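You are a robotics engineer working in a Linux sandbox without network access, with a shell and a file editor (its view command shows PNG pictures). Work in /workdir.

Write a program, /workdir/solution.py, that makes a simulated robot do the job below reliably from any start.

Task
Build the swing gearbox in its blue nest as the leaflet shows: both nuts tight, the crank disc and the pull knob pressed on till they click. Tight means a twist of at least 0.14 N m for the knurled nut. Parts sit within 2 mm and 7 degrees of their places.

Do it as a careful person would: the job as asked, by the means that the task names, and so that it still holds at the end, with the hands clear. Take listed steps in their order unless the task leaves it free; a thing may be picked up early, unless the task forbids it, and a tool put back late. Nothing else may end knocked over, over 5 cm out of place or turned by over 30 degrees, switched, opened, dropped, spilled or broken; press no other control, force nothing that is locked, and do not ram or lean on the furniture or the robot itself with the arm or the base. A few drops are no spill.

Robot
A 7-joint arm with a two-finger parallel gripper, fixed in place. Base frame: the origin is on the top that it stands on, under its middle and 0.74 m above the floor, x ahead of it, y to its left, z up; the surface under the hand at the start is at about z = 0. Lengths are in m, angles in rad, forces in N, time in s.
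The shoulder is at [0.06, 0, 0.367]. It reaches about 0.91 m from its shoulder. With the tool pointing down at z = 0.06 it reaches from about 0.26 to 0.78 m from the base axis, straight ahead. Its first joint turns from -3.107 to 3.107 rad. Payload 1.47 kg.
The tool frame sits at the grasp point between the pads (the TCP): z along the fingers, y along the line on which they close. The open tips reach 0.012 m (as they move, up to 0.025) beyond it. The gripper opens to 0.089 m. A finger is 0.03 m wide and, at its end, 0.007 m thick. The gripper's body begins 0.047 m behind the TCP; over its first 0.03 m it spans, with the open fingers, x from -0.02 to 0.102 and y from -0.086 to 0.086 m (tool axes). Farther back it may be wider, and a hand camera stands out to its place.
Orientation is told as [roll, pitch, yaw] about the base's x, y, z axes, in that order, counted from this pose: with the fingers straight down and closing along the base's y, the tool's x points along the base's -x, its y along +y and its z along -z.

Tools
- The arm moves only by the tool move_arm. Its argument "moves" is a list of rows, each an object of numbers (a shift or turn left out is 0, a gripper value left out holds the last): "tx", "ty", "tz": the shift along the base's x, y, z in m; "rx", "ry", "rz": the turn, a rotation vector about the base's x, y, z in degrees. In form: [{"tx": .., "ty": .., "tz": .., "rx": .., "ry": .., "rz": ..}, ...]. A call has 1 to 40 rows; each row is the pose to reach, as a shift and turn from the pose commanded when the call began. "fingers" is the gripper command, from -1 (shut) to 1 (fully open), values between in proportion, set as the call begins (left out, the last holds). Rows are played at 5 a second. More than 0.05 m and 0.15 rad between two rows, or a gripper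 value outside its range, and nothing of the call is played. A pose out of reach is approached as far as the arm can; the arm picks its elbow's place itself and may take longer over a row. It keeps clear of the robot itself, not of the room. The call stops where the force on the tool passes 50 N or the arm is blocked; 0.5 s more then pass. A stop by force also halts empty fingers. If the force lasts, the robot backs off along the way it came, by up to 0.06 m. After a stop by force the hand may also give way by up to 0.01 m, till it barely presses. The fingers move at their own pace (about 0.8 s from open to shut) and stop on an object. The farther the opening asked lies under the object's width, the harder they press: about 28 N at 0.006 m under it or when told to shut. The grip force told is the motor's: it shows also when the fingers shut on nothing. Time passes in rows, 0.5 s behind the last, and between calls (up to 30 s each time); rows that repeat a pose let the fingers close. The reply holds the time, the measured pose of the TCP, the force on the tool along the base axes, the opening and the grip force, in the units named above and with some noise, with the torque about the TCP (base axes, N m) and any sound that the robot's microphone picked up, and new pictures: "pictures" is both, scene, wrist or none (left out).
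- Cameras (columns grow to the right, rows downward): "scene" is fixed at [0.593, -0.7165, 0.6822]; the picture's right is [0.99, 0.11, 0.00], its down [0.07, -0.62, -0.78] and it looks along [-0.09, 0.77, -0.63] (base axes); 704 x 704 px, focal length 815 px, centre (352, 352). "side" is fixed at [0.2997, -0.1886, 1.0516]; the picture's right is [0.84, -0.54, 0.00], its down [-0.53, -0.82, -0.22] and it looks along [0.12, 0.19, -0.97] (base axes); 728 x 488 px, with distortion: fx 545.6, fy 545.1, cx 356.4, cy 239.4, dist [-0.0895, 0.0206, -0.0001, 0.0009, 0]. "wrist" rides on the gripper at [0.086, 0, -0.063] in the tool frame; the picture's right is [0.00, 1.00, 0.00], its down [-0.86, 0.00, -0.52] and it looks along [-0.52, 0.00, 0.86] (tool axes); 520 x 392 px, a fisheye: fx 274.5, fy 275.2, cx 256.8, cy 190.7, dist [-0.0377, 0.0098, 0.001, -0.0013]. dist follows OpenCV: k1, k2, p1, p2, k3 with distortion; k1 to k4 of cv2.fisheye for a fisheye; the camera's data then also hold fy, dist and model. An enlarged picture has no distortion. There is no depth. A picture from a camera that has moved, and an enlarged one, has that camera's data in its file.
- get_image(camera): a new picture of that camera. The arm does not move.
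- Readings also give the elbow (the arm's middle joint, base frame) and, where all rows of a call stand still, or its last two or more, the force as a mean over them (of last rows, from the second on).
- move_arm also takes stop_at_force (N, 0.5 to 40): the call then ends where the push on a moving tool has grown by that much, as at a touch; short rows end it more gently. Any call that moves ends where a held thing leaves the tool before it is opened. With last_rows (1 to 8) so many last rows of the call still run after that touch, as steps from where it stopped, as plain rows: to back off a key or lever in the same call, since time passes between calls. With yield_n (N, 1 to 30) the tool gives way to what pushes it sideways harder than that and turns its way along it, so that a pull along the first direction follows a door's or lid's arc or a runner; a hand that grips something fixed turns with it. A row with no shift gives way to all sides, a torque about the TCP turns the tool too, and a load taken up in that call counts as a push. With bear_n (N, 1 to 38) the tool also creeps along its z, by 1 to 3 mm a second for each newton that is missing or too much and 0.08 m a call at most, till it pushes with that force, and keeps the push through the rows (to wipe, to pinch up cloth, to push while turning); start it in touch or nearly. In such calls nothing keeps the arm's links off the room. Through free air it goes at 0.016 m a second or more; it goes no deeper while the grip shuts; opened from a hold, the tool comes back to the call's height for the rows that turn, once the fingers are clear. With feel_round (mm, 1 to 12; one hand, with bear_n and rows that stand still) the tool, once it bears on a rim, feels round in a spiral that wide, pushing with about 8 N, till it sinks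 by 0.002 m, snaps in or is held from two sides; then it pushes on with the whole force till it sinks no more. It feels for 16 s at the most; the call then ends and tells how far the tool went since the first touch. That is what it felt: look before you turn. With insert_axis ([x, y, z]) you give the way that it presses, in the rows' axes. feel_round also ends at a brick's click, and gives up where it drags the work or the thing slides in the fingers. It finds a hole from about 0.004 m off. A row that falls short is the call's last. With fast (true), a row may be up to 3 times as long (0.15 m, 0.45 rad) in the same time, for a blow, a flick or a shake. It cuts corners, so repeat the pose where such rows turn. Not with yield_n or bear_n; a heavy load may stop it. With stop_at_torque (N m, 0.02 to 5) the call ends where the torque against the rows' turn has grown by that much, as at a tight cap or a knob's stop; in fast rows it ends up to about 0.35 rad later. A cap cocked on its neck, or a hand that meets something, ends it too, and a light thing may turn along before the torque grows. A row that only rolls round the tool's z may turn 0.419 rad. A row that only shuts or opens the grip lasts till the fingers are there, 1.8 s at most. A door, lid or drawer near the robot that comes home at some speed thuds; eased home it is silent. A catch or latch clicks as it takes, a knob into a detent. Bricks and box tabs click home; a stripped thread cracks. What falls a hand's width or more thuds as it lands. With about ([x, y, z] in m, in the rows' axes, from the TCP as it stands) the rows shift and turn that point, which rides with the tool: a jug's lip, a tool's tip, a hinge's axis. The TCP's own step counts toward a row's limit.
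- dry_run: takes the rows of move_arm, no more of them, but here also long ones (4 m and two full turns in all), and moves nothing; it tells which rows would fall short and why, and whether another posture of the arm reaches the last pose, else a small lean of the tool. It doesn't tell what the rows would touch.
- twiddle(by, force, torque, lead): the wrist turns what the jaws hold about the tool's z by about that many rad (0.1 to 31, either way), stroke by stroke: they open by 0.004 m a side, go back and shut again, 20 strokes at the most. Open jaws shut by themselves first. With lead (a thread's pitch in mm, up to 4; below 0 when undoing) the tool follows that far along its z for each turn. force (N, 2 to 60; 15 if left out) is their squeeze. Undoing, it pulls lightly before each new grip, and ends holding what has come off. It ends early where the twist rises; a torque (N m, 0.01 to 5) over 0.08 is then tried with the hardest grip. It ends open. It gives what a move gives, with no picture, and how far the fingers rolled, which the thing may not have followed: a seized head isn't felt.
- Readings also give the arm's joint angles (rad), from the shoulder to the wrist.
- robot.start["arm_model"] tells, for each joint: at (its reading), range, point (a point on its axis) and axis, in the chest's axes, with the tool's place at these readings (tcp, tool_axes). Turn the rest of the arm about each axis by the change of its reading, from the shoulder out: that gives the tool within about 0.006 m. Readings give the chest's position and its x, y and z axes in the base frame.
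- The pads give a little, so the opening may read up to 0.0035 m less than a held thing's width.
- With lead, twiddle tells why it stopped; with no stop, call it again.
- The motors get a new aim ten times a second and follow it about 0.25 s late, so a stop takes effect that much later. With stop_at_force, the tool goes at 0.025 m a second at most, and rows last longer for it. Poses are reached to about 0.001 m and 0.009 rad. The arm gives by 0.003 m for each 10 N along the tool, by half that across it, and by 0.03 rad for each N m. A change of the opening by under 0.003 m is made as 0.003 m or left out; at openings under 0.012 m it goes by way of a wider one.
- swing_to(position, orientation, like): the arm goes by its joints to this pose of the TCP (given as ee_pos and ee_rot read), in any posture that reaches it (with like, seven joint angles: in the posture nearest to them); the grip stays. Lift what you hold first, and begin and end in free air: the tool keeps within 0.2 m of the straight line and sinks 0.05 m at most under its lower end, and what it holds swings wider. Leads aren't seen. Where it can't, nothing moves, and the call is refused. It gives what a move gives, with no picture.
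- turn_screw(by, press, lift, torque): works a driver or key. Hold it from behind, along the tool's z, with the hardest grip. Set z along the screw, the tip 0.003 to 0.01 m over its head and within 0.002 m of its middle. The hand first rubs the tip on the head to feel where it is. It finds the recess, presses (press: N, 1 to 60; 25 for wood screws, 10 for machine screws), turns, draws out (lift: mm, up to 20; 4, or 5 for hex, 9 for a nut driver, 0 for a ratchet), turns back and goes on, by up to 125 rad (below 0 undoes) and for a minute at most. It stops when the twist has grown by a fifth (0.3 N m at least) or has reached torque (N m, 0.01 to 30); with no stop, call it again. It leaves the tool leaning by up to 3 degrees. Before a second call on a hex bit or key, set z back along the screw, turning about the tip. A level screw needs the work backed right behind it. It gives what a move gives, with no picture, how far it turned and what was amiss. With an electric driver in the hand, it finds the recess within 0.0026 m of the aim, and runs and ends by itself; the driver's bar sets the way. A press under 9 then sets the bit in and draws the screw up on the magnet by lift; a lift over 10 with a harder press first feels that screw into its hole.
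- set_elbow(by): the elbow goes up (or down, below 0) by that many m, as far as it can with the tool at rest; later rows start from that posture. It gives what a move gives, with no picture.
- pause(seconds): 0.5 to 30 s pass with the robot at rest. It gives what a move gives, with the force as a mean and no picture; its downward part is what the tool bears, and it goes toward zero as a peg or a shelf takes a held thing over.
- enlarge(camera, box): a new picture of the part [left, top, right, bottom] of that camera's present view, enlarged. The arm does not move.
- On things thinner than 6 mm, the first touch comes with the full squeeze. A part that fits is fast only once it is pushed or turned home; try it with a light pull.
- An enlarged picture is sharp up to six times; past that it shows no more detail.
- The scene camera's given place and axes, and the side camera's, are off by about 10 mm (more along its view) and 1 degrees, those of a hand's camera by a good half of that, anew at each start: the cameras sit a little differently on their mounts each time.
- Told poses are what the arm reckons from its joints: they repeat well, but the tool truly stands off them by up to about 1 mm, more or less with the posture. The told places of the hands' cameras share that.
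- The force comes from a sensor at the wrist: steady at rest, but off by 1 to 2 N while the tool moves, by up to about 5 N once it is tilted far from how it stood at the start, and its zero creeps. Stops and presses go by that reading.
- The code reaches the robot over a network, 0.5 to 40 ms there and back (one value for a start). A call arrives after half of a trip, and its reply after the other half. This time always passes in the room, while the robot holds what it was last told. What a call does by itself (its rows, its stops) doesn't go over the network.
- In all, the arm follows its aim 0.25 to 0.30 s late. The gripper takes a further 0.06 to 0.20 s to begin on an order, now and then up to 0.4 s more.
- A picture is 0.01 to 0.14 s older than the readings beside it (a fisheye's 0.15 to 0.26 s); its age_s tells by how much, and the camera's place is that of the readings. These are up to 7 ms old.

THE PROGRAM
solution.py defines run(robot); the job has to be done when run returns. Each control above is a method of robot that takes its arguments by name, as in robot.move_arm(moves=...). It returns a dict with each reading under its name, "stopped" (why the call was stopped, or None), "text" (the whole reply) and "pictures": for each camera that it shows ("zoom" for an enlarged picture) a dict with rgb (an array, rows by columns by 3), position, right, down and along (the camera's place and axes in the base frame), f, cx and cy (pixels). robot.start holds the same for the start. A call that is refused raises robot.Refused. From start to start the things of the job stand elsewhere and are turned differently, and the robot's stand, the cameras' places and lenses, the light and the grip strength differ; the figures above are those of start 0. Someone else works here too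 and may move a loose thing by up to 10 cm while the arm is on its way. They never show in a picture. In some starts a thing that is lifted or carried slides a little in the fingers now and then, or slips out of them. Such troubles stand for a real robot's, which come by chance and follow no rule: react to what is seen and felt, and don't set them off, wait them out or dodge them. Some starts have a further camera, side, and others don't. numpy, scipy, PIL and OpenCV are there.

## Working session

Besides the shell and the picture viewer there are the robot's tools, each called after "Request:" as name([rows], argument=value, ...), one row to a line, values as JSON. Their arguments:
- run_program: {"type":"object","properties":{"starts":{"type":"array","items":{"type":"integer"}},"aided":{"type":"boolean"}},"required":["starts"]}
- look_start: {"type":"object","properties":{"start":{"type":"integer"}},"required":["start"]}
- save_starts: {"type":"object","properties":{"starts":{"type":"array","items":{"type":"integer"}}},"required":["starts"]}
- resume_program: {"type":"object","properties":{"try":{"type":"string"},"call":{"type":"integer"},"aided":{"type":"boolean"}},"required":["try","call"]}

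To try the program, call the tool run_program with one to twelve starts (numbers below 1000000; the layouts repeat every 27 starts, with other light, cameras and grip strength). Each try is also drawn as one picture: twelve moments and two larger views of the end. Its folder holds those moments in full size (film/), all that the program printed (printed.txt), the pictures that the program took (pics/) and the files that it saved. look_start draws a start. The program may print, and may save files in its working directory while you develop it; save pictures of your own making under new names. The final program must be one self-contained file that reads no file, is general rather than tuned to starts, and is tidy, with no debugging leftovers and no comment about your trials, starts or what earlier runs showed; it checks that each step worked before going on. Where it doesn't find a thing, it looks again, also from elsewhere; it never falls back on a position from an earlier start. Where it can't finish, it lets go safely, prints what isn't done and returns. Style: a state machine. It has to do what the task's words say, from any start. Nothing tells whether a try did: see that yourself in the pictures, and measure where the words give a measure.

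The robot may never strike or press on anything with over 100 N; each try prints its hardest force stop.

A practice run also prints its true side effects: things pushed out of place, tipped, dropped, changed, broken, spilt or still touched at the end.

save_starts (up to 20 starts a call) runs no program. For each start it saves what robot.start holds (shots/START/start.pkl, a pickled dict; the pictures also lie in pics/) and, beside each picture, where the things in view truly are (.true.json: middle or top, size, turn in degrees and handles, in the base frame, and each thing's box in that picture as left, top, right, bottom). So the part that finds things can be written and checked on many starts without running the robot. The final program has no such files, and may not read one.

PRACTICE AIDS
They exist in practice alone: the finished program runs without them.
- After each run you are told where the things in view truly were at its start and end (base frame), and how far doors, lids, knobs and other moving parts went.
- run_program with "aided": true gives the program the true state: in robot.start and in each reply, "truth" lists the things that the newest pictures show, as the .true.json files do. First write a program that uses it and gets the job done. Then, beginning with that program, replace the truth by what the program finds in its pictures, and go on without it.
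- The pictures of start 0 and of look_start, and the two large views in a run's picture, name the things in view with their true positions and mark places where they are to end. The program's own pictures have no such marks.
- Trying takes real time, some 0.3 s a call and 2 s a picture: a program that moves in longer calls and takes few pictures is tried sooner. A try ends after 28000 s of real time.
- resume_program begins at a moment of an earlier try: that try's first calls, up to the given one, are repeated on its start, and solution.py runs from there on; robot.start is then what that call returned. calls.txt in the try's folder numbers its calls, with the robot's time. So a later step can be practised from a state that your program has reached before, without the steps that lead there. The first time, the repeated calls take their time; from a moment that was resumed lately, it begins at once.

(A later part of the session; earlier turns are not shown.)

```bash
cd /workdir; awk '/STEP steel/,/STEP black/' runs/019_start92/debug.txt | cut -c1-200 | grep -v 'swing\|enlarge' | head -120
```

```text
STEP steel worm
STATE find
identify steel worm [[0.74, 0.81], [0.87, 0.83]] 2 0.74 0.81 [ 0.149 -0.176  0.004] 0
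STATE approach
  #17 move_1 {'fingers': -0.609} t19.0 w22 c5 p[0.1196, -0.2189, 0.1237] r[-0.26 -0.03 -2.78] F[0.4, 0.1, 0.0] o0.0177 g0.1 {'mean force': [0.21, 0.15, -0.35]}  
grip 0.008400000000000001 90 3.0 17.75 [-0.995  0.263 -0.232  2.685 -2.855 -0.209  1.28 ]
identify steel worm [[0.61, 0.76], [0.62, 0.74]] 2 0.61 0.76 [ 0.149 -0.177  0.004] 0
STATE grasp
  #26 move_1  t28.6 w29 c5 p[0.1442, -0.1785, 0.0699] r[ 0.   -0.   -2.78] F[0.0, 0.4, -0.2] o0.0177 g0.0   
  #27 move_9 {'stop_at_force': 3.5} t29.5 w30 c5 p[0.1438, -0.179, 0.067] r[ 0.   -0.   -2.78] F[0.0, -0.1, -0.2] o0.0177 g0.1   
  #28 move_1 {'fingers': -0.991} t30.6 w30 c5 p[0.1438, -0.179, 0.067] r[ 0.   -0.   -2.78] F[-0.2, 0.1, -0.3] o0.0 g22.6 {'mean force': [-0.21, 0.05, -0.21]}  
TROUBLE the fingers did not close on the steel worm
STATE recover
  #29 move_1 {'fingers': -0.82} t31.6 w31 c5 p[0.1438, -0.179, 0.067] r[ 0.   -0.   -2.78] F[0.0, -0.1, -0.5] o0.0081 g0.1 {'mean force': [-0.23, 0.05, -0.2]}  
  #30 move_1  t32.3 w31 c5 p[0.1438, -0.179, 0.07] r[ 0.   -0.   -2.78] F[0.0, 0.1, -0.3] o0.0081 g0.2   
STATE find
STATE look_round
  #35 get_image
STATE find
identify steel worm [[0.53, 0.74], [0.62, 0.73]] 2 0.53 0.74 [ 0.151 -0.178  0.004] 0
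STATE approach
  #39 move_1 {'fingers': -0.609} t41.3 w39 c7 p[0.1456, -0.2142, 0.1425] r[ 0.08 -0.25 -1.4 ] F[0.3, 0.0, -0.3] o0.0168 g0.1 {'mean force': [0.2, 0.06, -0.15]}  
grip 0.008400000000000001 90 2.7 21.68 [-0.967  0.268 -0.228  2.677 -2.855 -0.212 -1.842]
identify steel worm [[0.55, 0.66], [0.55, 0.66]] 2 0.55 0.66 [ 0.151 -0.176  0.004] 0
STATE grasp
  #43 move_1  t45.8 w42 c7 p[0.1503, -0.1754, 0.0707] r[0.   0.   0.35] F[0.1, 0.4, -0.2] o0.0168 g0.1   
  #44 move_9 {'stop_at_force': 3.5} t46.7 w42 c7 p[0.1505, -0.1759, 0.0681] r[0.   0.   0.35] F[0.3, 0.0, -0.3] o0.0168 g0.0   
  #45 move_1 {'fingers': -0.991} t47.6 w43 c7 p[0.1505, -0.1759, 0.068] r[0.   0.   0.35] F[0.1, 0.1, -0.1] o0.0 g21.9 {'mean force': [0.05, 0.02, -0.21]}  
TROUBLE the fingers did not close on the steel worm
STATE recover
  #46 move_1 {'fingers': -0.82} t49.1 w43 c7 p[0.1505, -0.1759, 0.068] r[0.   0.   0.35] F[-0.1, -0.1, -0.3] o0.0081 g0.1 {'mean force': [0.05, -0.02, -0.21]}  
  #47 move_1  t49.8 w44 c7 p[0.1505, -0.1761, 0.0698] r[0.   0.   0.35] F[-0.1, 0.0, -0.3] o0.0081 g0.2   
STATE find
STATE look_round
  #50 get_image
STATE find
identify steel worm [[0.64, 0.8], [0.67, 0.81]] 2 0.64 0.8 [ 0.15  -0.176  0.004] 0
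STATE approach
  #54 move_1 {'fingers': -0.609} t57.3 w50 c8 p[0.1631, -0.108, 0.1301] r[-0.   0.   1.4] F[-0.1, 0.0, 0.0] o0.0168 g0.1 {'mean force': [-0.06, 0.07, -0.18]}  
grip 0.008400000000000001 90 3.0 23.81 [-1.001  0.263 -0.227  2.685 -2.855 -0.208 -1.857]
identify steel worm [[0.59, 0.81], [0.62, 0.79]] 2 0.59 0.81 [ 0.15  -0.176  0.004] 0
STATE grasp
  #59 move_1  t62.3 w55 c9 p[0.1438, -0.1779, 0.0693] r[0.   0.   0.35] F[0.0, 0.3, -0.1] o0.0168 g0.0   
  #60 move_9 {'stop_at_force': 3.5} t63.0 w55 c9 p[0.1437, -0.1782, 0.0678] r[0.   0.   0.35] F[0.2, 0.5, -0.4] o0.0168 g0.0   
  #61 move_1 {'fingers': -0.991} t64.1 w56 c9 p[0.1437, -0.1782, 0.0678] r[0.   0.   0.35] F[0.1, 0.4, -0.1] o0.0 g22.9 {'mean force': [0.15, 0.19, -0.23]}  
TROUBLE the fingers did not close on the steel worm
STATE recover
  #62 move_1 {'fingers': -0.82} t65.2 w56 c9 p[0.1437, -0.1782, 0.0677] r[0.   0.   0.35] F[0.3, 0.1, -0.3] o0.0081 g0.2 {'mean force': [0.18, 0.16, -0.24]}  
  #63 move_1  t66.0 w56 c9 p[0.1439, -0.1781, 0.07] r[0.   0.   0.35] F[0.0, 0.0, -0.3] o0.0081 g0.0   
STATE find
STATE look_round
  #66 get_image
STATE find
identify steel worm [[0.65, 0.79], [0.66, 0.79]] 2 0.65 0.79 [ 0.15  -0.176  0.004] 0
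STATE approach
  #70 move_1 {'fingers': -0.609} t73.4 w64 c10 p[0.1628, -0.1082, 0.1298] r[-0.  -0.   1.4] F[0.0, -0.1, 0.0] o0.0168 g0.1 {'mean force': [0.15, 0.11, -0.1]}  
grip 0.008400000000000001 90 3.0 26.8 [-1.     0.263 -0.228  2.685 -2.855 -0.208  1.284]
identify steel worm [[0.56, 0.76], [0.56, 0.75]] 2 0.56 0.76 [ 0.15  -0.177  0.005] 0
STATE grasp
  #75 move_1  t81.1 w70 c11 p[0.1439, -0.1781, 0.0705] r[-0.   -0.   -2.78] F[0.3, 0.2, -0.2] o0.0168 g0.0   
  #76 move_9 {'stop_at_force': 3.5} t82.1 w70 c11 p[0.1442, -0.1784, 0.0675] r[-0.   -0.   -2.79] F[0.2, 0.0, 0.0] o0.0168 g0.0   
  #77 move_1 {'fingers': -0.991} t83.2 w71 c11 p[0.1442, -0.1784, 0.0675] r[-0.   -0.   -2.79] F[0.1, 0.0, 0.0] o0.0 g22.9 {'mean force': [0.06, 0.04, -0.04]}  
TROUBLE the fingers did not close on the steel worm
STATE recover
  #78 move_1 {'fingers': -0.82} t84.1 w71 c11 p[0.1442, -0.1784, 0.0675] r[-0.   -0.   -2.79] F[0.1, 0.0, -0.1] o0.0081 g0.0 {'mean force': [0.02, 0.06, -0.03]}  
  #79 move_1  t84.8 w72 c11 p[0.1442, -0.1784, 0.0698] r[-0.   -0.   -2.79] F[-0.3, 0.1, 0.0] o0.0081 g0.0   
STATE find
STATE look_round
  #84 get_image
STATE find
identify steel worm [[0.57, 0.74], [0.59, 0.74]] 2 0.57 0.74 [ 0.15  -0.177  0.004] 0
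STATE approach
  #88 move_1 {'fingers': -0.609} t93.6 w80 c12 p[0.1437, -0.2154, 0.1423] r[ 0.08 -0.25 -1.4 ] F[0.0, -0.4, 0.2] o0.0168 g0.0 {'mean force': [-0.03, -0.23, 0.1]}  
grip 0.008400000000000001 90 2.7 30.65 [-0.967  0.267 -0.228  2.677 -2.855 -0.212 -1.84 ]
identify steel worm [[0.54, 0.66], [0.62, 0.7]] 2 0.54 0.66 [ 0.15  -0.176  0.004] 0
STATE grasp
  #92 move_1  t98.1 w84 c13 p[0.1501, -0.1757, 0.07] r[-0.   -0.    0.35] F[0.1, 0.0, -0.3] o0.0168 g0.1   
  #93 move_9 {'stop_at_force': 3.5} t98.8 w84 c13 p[0.1504, -0.1758, 0.0685] r[-0.   -0.    0.35] F[0.1, -0.1, -0.1] o0.0168 g0.1   
  #94 move_1 {'fingers': -0.991} t99.9 w85 c13 p[0.1504, -0.1758, 0.0684] r[-0.   -0.    0.35] F[-0.1, -0.2, -0.3] o0.0 g22.8 {'mean force': [0.0, -0.1, -0.16]}  
TROUBLE the fingers did not close on the steel worm
STATE recover
  #95 move_1 {'fingers': -0.82} t100.9 w85 c13 p[0.1504, -0.1758, 0.0684] r[-0.   -0.    0.35] F[-0.2, 0.0, -0.1] o0.0081 g0.0 {'mean force': [0.02, -0.07, -0.18]}  
STATE find
STATE look_round
  #98 get_image
STATE find
identify steel worm [[0.65, 0.81], [0.66, 0.79]] 2 0.65 0.81 [ 0.15  -0.176  0.004] 0
STATE approach
  #102 move_1 {'fingers': -0.609} t108.2 w92 c14 p[0.163, -0.1084, 0.1298] r[-0.   -0.    1.39] F[0.0, -0.2, -0.3] o0.0168 g0.1 {'mean force': [0.01, -0.17, -0.2]}  
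grip 0.008400000000000001 90 3.0 32.75 [-1.     0.263 -0.228  2.684 -2.855 -0.209 -1.859]
identify steel worm [[0.6, 0.8], [0.61, 0.8]] 2 0.6 0.8 [ 0.15  -0.176  0.003] 0
STATE grasp
  #107 move_1  t113.2 w96 c15 p[0.1443, -0.1781, 0.07] r[-0.   -0.    0.35] F[0.2, 0.0, -0.4] o0.0168 g0.0   
  #108 move_9 {'stop_at_force': 3.5} t113.9 w97 c15 p[0.1443, -0.1781, 0.068] r[-0.   -0.    0.35] F[0.0, 0.0, 0.0] o0.0168 g0.0   
  #109 move_1 {'fingers': -0.991} t115.0 w97 c15 p[0.1443, -0.1782, 0.068] r[-0.   -0.    0.35] F[0.2, 0.0, 0.1] o0.0 g22.8 {'mean force': [0.2, -0.01, 0.0]}  
TROUBLE the fingers did not close on the steel worm
STATE recover
  #110 move_1 {'fingers': -0.82} t116.0 w98 c15 p[0.1443, -0.1781, 0.068] r[-0.   -0.    0.35] F[0.2, 0.1, -0.3] o0.0081 g0.1 {'mean force': [0.19, -0.01, -0.01]}  
  #111 move_1  t116.7 w99 c15 p[0.144, -0.1781, 0.0693] r[-0.   -0.    0.35] F[0.0, 0.0, -0.1] o0.0081 g0.0   
STATE find
STATE look_round
  #114 get_image
STATE find
identify steel worm [[0.61, 0.79], [0.65, 0.79]] 2 0.61 0.79 [ 0.15  -0.176  0.004] 0
STATE approach
  #118 move_1 {'fingers': -0.609} t124.3 w106 c16 p[0.1649, -0.1066, 0.1296] r[-0.   0.   1.4] F[0.1, -0.1, -0.2] o0.0168 g0.1 {'mean force': [0.04, 0.08, -0.18]}  
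grip 0.008400000000000001 60 4.86 37.44 [ 0.31   0.748 -0.858  2.422 -2.856 -0.572 -1.127]
identify steel worm [[0.58, 0.77], [0.61, 0.77]] 2 0.58 0.77 [ 0.15  -0.177  0.005] 0
STATE grasp
  #124 move_1  t130.9 w111 c17 p[0.1802, -0.1652, 0.0843] r[0.   0.52 0.35] F[0.7, 0.6, 0.0] o0.0168 g0.1   
  #125 move_13 {'stop_at_force': 3.5} t134.0 w113 c17 p[0.1518, -0.1761, 0.0304] r[0.   0.52 0.36] F[1.1, 0.4, -0.1] o0.0168 g0.1   
  #126 move_1 {'fingers': -0.991} t135.1 w114 c17 p[0.1518, -0.176, 0.0303] r[0.   0.52 0.36] F[0.9, 0.6, -0.2] o0.0087 g27.8 {'mean force': [1.02, 0.44, -0.21]}  
  #127 move_4 {'stop_at_force': 12} t137.4 w117 c17 p[0.1514, -0.1754, 0.0747] r[0.   0.52 0.36] F[0.8, 0.2, -0.3] o0.0087 g27.5   
STATE carry
STATE set_down
held [(np.float64(0.68), array([-0.4,  0.3, -0.2]), array([ 0. , -0.2, -1.1])), (np.float64(0.68), array([ 0.9,  0.3, -0.7]), array([ 0. , -2.2, -1. ]))]
  #133 move_8 {'stop_at_force': 3.5} t145.0 w126 c17 p[0.217, -0.3261, 0.0358] r[ 0.    0.52 -2.09] F[-0.3, -0.3, 0.2] o0.0087 g27.8   
  #134 move_6 {'stop_at_force': 3.5} t146.6 w127 c17 p[0.2171, -0.3259, 0.0304] r[ 0.    0.52 -2.09] F[-0.7, -0.3, 0.5] o0.0087 g27.8  stopped in row 6: the force on the tool changed by as much as was
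  #135 move_1 {'fingers': -0.625} t148.1 w128 c17 p[0.2171, -0.3259, 0.0303] r[ 0.    0.52 -2.09] F[-0.4, -0.1, 0.5] o0.0168 g0.1 {'mean force': [-0.4, -0.19, 0.23]}  
  #136 move_5  t149.6 w129 c17 p[0.2046, -0.3482, 0.0742] r[ 0.    0.52 -2.09] F[-0.5, -0.3, 0.0] o0.0168 g0.1   
```

```bash
cd /workdir && awk '/STEP knurled/,/STEP pull/' runs/019_start89/debug.txt | cut -c1-230 | grep -v '^  #' | head -90; grep -c twidd runs/019*/debug.txt; grep 'torque' runs/019*/debug.txt | grep -v "{}  *$" | grep -i 'reached\|rose\|twist' | cut -c1-20,150-400 | head -20
```

```text
STEP knurled nut
STATE find
identify knurled nut [[0.84, 0.96], [0.85, 0.96]] 2 0.84 0.96 [ 0.173 -0.469  0.006] 0
STATE approach
grip 0.0167 2 0.62 2.99 [-1.447  0.9    0.225  1.492  2.855 -0.771 -1.896]
identify knurled nut [[0.79, 0.93], [0.83, 0.94]] 2 0.79 0.93 [ 0.172 -0.47   0.007] 0
STATE grasp
STATE carry
STATE aim
held [(np.float64(0.68), array([-0.2,  0.1,  0.8]), array([0. , 0.7, 0. ])), (np.float64(0.69), array([-0.3,  0.1,  0.9]), array([0. , 0.8, 0. ]))]
TROUBLE the knurled nut lies askew in the fingers
STATE recover
STATE carry
STATE set_down
held [(np.float64(0.68), array([-0.1, -0. , -0. ]), array([0. , 0.4, 0. ])), (np.float64(0.69), array([-0. , -0. , -0.1]), array([-0. ,  0.4, -0. ]))]
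STATE find
identify knurled nut [[0.78, 0.95], [0.43, 0.93], [0.42, 0.93]] 41 0.78 0.95 [ 0.191 -0.302  0.006] 0
STATE approach
grip 0.0167 2 0.62 2.89 [-1.316  0.548  0.236  2.168  2.855 -0.479 -0.08 ]
identify knurled nut [[0.78, 0.93], [0.34, 0.86], [0.37, 0.82]] 41 0.78 0.93 [ 0.191 -0.302  0.007] 0
STATE grasp
STATE carry
STATE aim
held [(np.float64(0.67), array([-0.7, -0.1,  0.1]), array([0. , 0.8, 0. ])), (np.float64(0.67), array([-0.6, -0.1,  0. ]), array([0. , 1.3, 0. ]))]
TROUBLE the knurled nut lies askew in the fingers
STATE recover
STATE set_down
held [(np.float64(0.67), array([-0.1, -0. ,  0.2]), array([0., 0., 0.])), (np.float64(0.66), array([-0.1, -0. ,  0.2]), array([0. , 0.1, 0. ]))]
STATE find
identify knurled nut [[0.79, 0.94], [0.44, 0.93], [0.42, 0.93]] 41 0.79 0.94 [ 0.191 -0.302  0.006] 0
STATE approach
grip 0.0167 2 0.62 2.89 [-1.316  0.548  0.236  2.169  2.855 -0.478 -0.08 ]
identify knurled nut [[0.78, 0.93], [0.35, 0.92], [0.37, 0.82]] 41 0.78 0.93 [ 0.191 -0.302  0.007] 0
STATE grasp
STATE carry
STATE aim
held [(np.float64(0.69), array([-0.2, -0. ,  0.7]), array([-0. ,  0.5, -0. ])), (np.float64(0.69), array([-0.2, -0. ,  0.7]), array([-0. ,  0.6, -0. ]))]
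sight 0.53 [ 0.23  0.34 -0.23 -0.13 -0.07  0.06 -0.31 -0.13 -0.05]
STATE insert
height 0.1 [ 0.  -0.1]
STATE tighten
STATE check
sight 0.6 [ 0.01  0.44 -0.5   0.02 -0.13  0.07 -0.46  0.56  0.01]
check 0.91 [ 0.1  0.1 -0.1] 2.0 True
STATE begin_step
STEP knurled nut
STATE find
identify knurled nut [[0.77, 0.94], [0.85, 0.95]] 2 0.77 0.94 [ 0.053 -0.285  0.006] 0
STATE approach
grip 0.0167 0 0.57 1.52 [-1.76   0.436  0.24   2.369  2.855 -0.36  -0.672]
identify knurled nut [[0.76, 0.92], [0.77, 0.92]] 2 0.76 0.92 [ 0.053 -0.285  0.006] 0
STATE grasp
STATE carry
TROUBLE stopped on the way: the held thing left the tool; the commanded pose is now the measured one
STATE recover
STATE find
STATE look_round
STATE find
identify knurled nut [[0.87, 0.95], [0.37, 0.91], [0.39, 0.91]] 41 0.87 0.95 [ 0.156 -0.25   0.006] 0
STATE approach
grip 0.0167 0 0.57 1.47 [-1.367  0.401  0.24   2.434  2.855 -0.329 -0.797]
identify knurled nut [[0.82, 0.95], [0.35, 0.91], [0.33, 0.89]] 41 0.82 0.95 [ 0.156 -0.25   0.006] 0
STATE grasp
STATE carry
STATE aim
held [(np.float64(0.7), array([-0.6,  0.1,  1. ]), array([-0. , -0.7, -0. ])), (np.float64(0.71), array([-0.8,  0.1,  1.2]), array([ 0. , -0.7,  0. ]))]
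sight 0.68 [ 0.19  0.12 -0.78  0.32 -0.41  0.05 -0.4   0.27  0.22]
STATE insert
height 0.7 [-0.3 -0.2]
STATE tighten
STATE check
sight 0.67 [ 0.29 -0.15 -0.86  0.21 -0.48 -0.03  0.26 -0.23 -0.41]
check 0.91 [-0.  -0.2 -0.1] 0.9 True
STATE begin_step
STEP pull knob
runs/019_start100/debug.txt:10
runs/019_start101/debug.txt:10
runs/019_start4/debug.txt:10
runs/019_start87/debug.txt:22
runs/019_start89/debug.txt:22
runs/019_start92/debug.txt:22
runs/019_start94/debug.txt:10
runs/019_start98/debug.txt:10
runs/019_start100/de1 -3.05] F[-0.6, 0.2, -0.2] o0.026 g0.0 {'mean force': [-0.57, 0.09, -0.2], 'fingers rolled': 1.728, 'strokes': 3} the twist at the wrist rose to the torque asked for 
runs/019_start100/de   2.12] F[-0.4, 0.1, -0.2] o0.026 g0.2 {'mean force': [-0.22, 0.19, -0.03], 'fingers rolled': 2.007, 'strokes': 3} the twist at the wrist rose to the torque asked for 
runs/019_start101/de    2.26] F[-0.2, -0.2, 0.0] o0.0259 g0.0 {'mean force': [-0.23, -0.01, 0.02], 'fingers rolled': 1.728, 'strokes': 4} the twist at the wrist rose to the torque asked for 
runs/019_start101/de   -1.12] F[-0.8, 0.1, 0.1] o0.0259 g0.2 {'mean force': [-0.66, -0.1, 0.1], 'fingers rolled': 1.466, 'strokes': 3} the twist at the wrist rose to the torque asked for 
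runs/019_start4/debu 3.14] F[0.0, -0.1, 0.1] o0.026 g0.0 {'mean force': [0.14, -0.15, 0.13], 'fingers rolled': 1.117, 'strokes': 3} the twist at the wrist rose to the torque asked for 
runs/019_start4/debu75] F[-0.2, -0.1, 0.2] o0.026 g0.1 {'mean force': [0.0, -0.29, 0.25], 'fingers rolled': 2.688, 'strokes': 4} the twist at the wrist rose to the torque asked for 
runs/019_start87/deb.74] F[-0.4, 0.1, -0.3] o0.026 g0.1 {'mean force': [-0.35, 0.0, -0.13], 'fingers rolled': 1.082, 'strokes': 3} the twist at the wrist rose to the torque asked for 
runs/019_start87/deb0.26] F[-0.4, 0.2, -0.1] o0.026 g0.1 {'mean force': [-0.33, 0.21, 0.07], 'fingers rolled': 1.484, 'strokes': 3} the twist at the wrist rose to the torque asked for 
runs/019_start89/deb 1.07] F[-0.6, 0.3, -0.1] o0.0259 g0.2 {'mean force': [-0.47, 0.2, -0.21], 'fingers rolled': 0.96, 'strokes': 2} the twist at the wrist rose to the torque asked for 
runs/019_start89/deb   -0.77] F[-0.2, -0.1, 0.5] o0.0259 g0.0 {'mean force': [-0.18, -0.06, 0.46], 'fingers rolled': 3.892, 'strokes': 4} the twist at the wrist rose to the torque asked for 
runs/019_start92/deb1 -0.36] F[0.0, 0.0, -0.3] o0.0255 g0.0 {'mean force': [-0.21, -0.07, -0.25], 'fingers rolled': 0.192, 'strokes': 2} the twist at the wrist rose to the torque asked for 
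runs/019_start92/deb   -1.07] F[-0.2, -0.2, -0.2] o0.0261 g0.0 {'mean force': [-0.07, -0.05, -0.21], 'fingers rolled': 1.745, 'strokes': 3} the twist at the wrist rose to the torque asked for 
runs/019_start94/deb-2.65] F[0.1, 0.1, 0.2] o0.026 g0.0 {'mean force': [0.23, -0.01, 0.17], 'fingers rolled': 0.541, 'strokes': 2} the twist at the wrist rose to the torque asked for 
runs/019_start94/deb -1.84] F[0.1, -0.2, 0.3] o0.026 g0.1 {'mean force': [0.06, -0.41, 0.38], 'fingers rolled': 0.716, 'strokes': 2} the twist at the wrist rose to the torque asked for 
runs/019_start98/deb  2.52] F[-0.3, 0.2, 0.5] o0.0259 g0.0 {'mean force': [-0.24, 0.19, 0.61], 'fingers rolled': 3.718, 'strokes': 3} the twist at the wrist rose to the torque asked for 
runs/019_start98/deb  1.72] F[-0.2, 0.6, 0.3] o0.0259 g0.0 {'mean force': [-0.06, 0.71, 0.31], 'fingers rolled': 1.728, 'strokes': 3} the twist at the wrist rose to the torque asked for 
```

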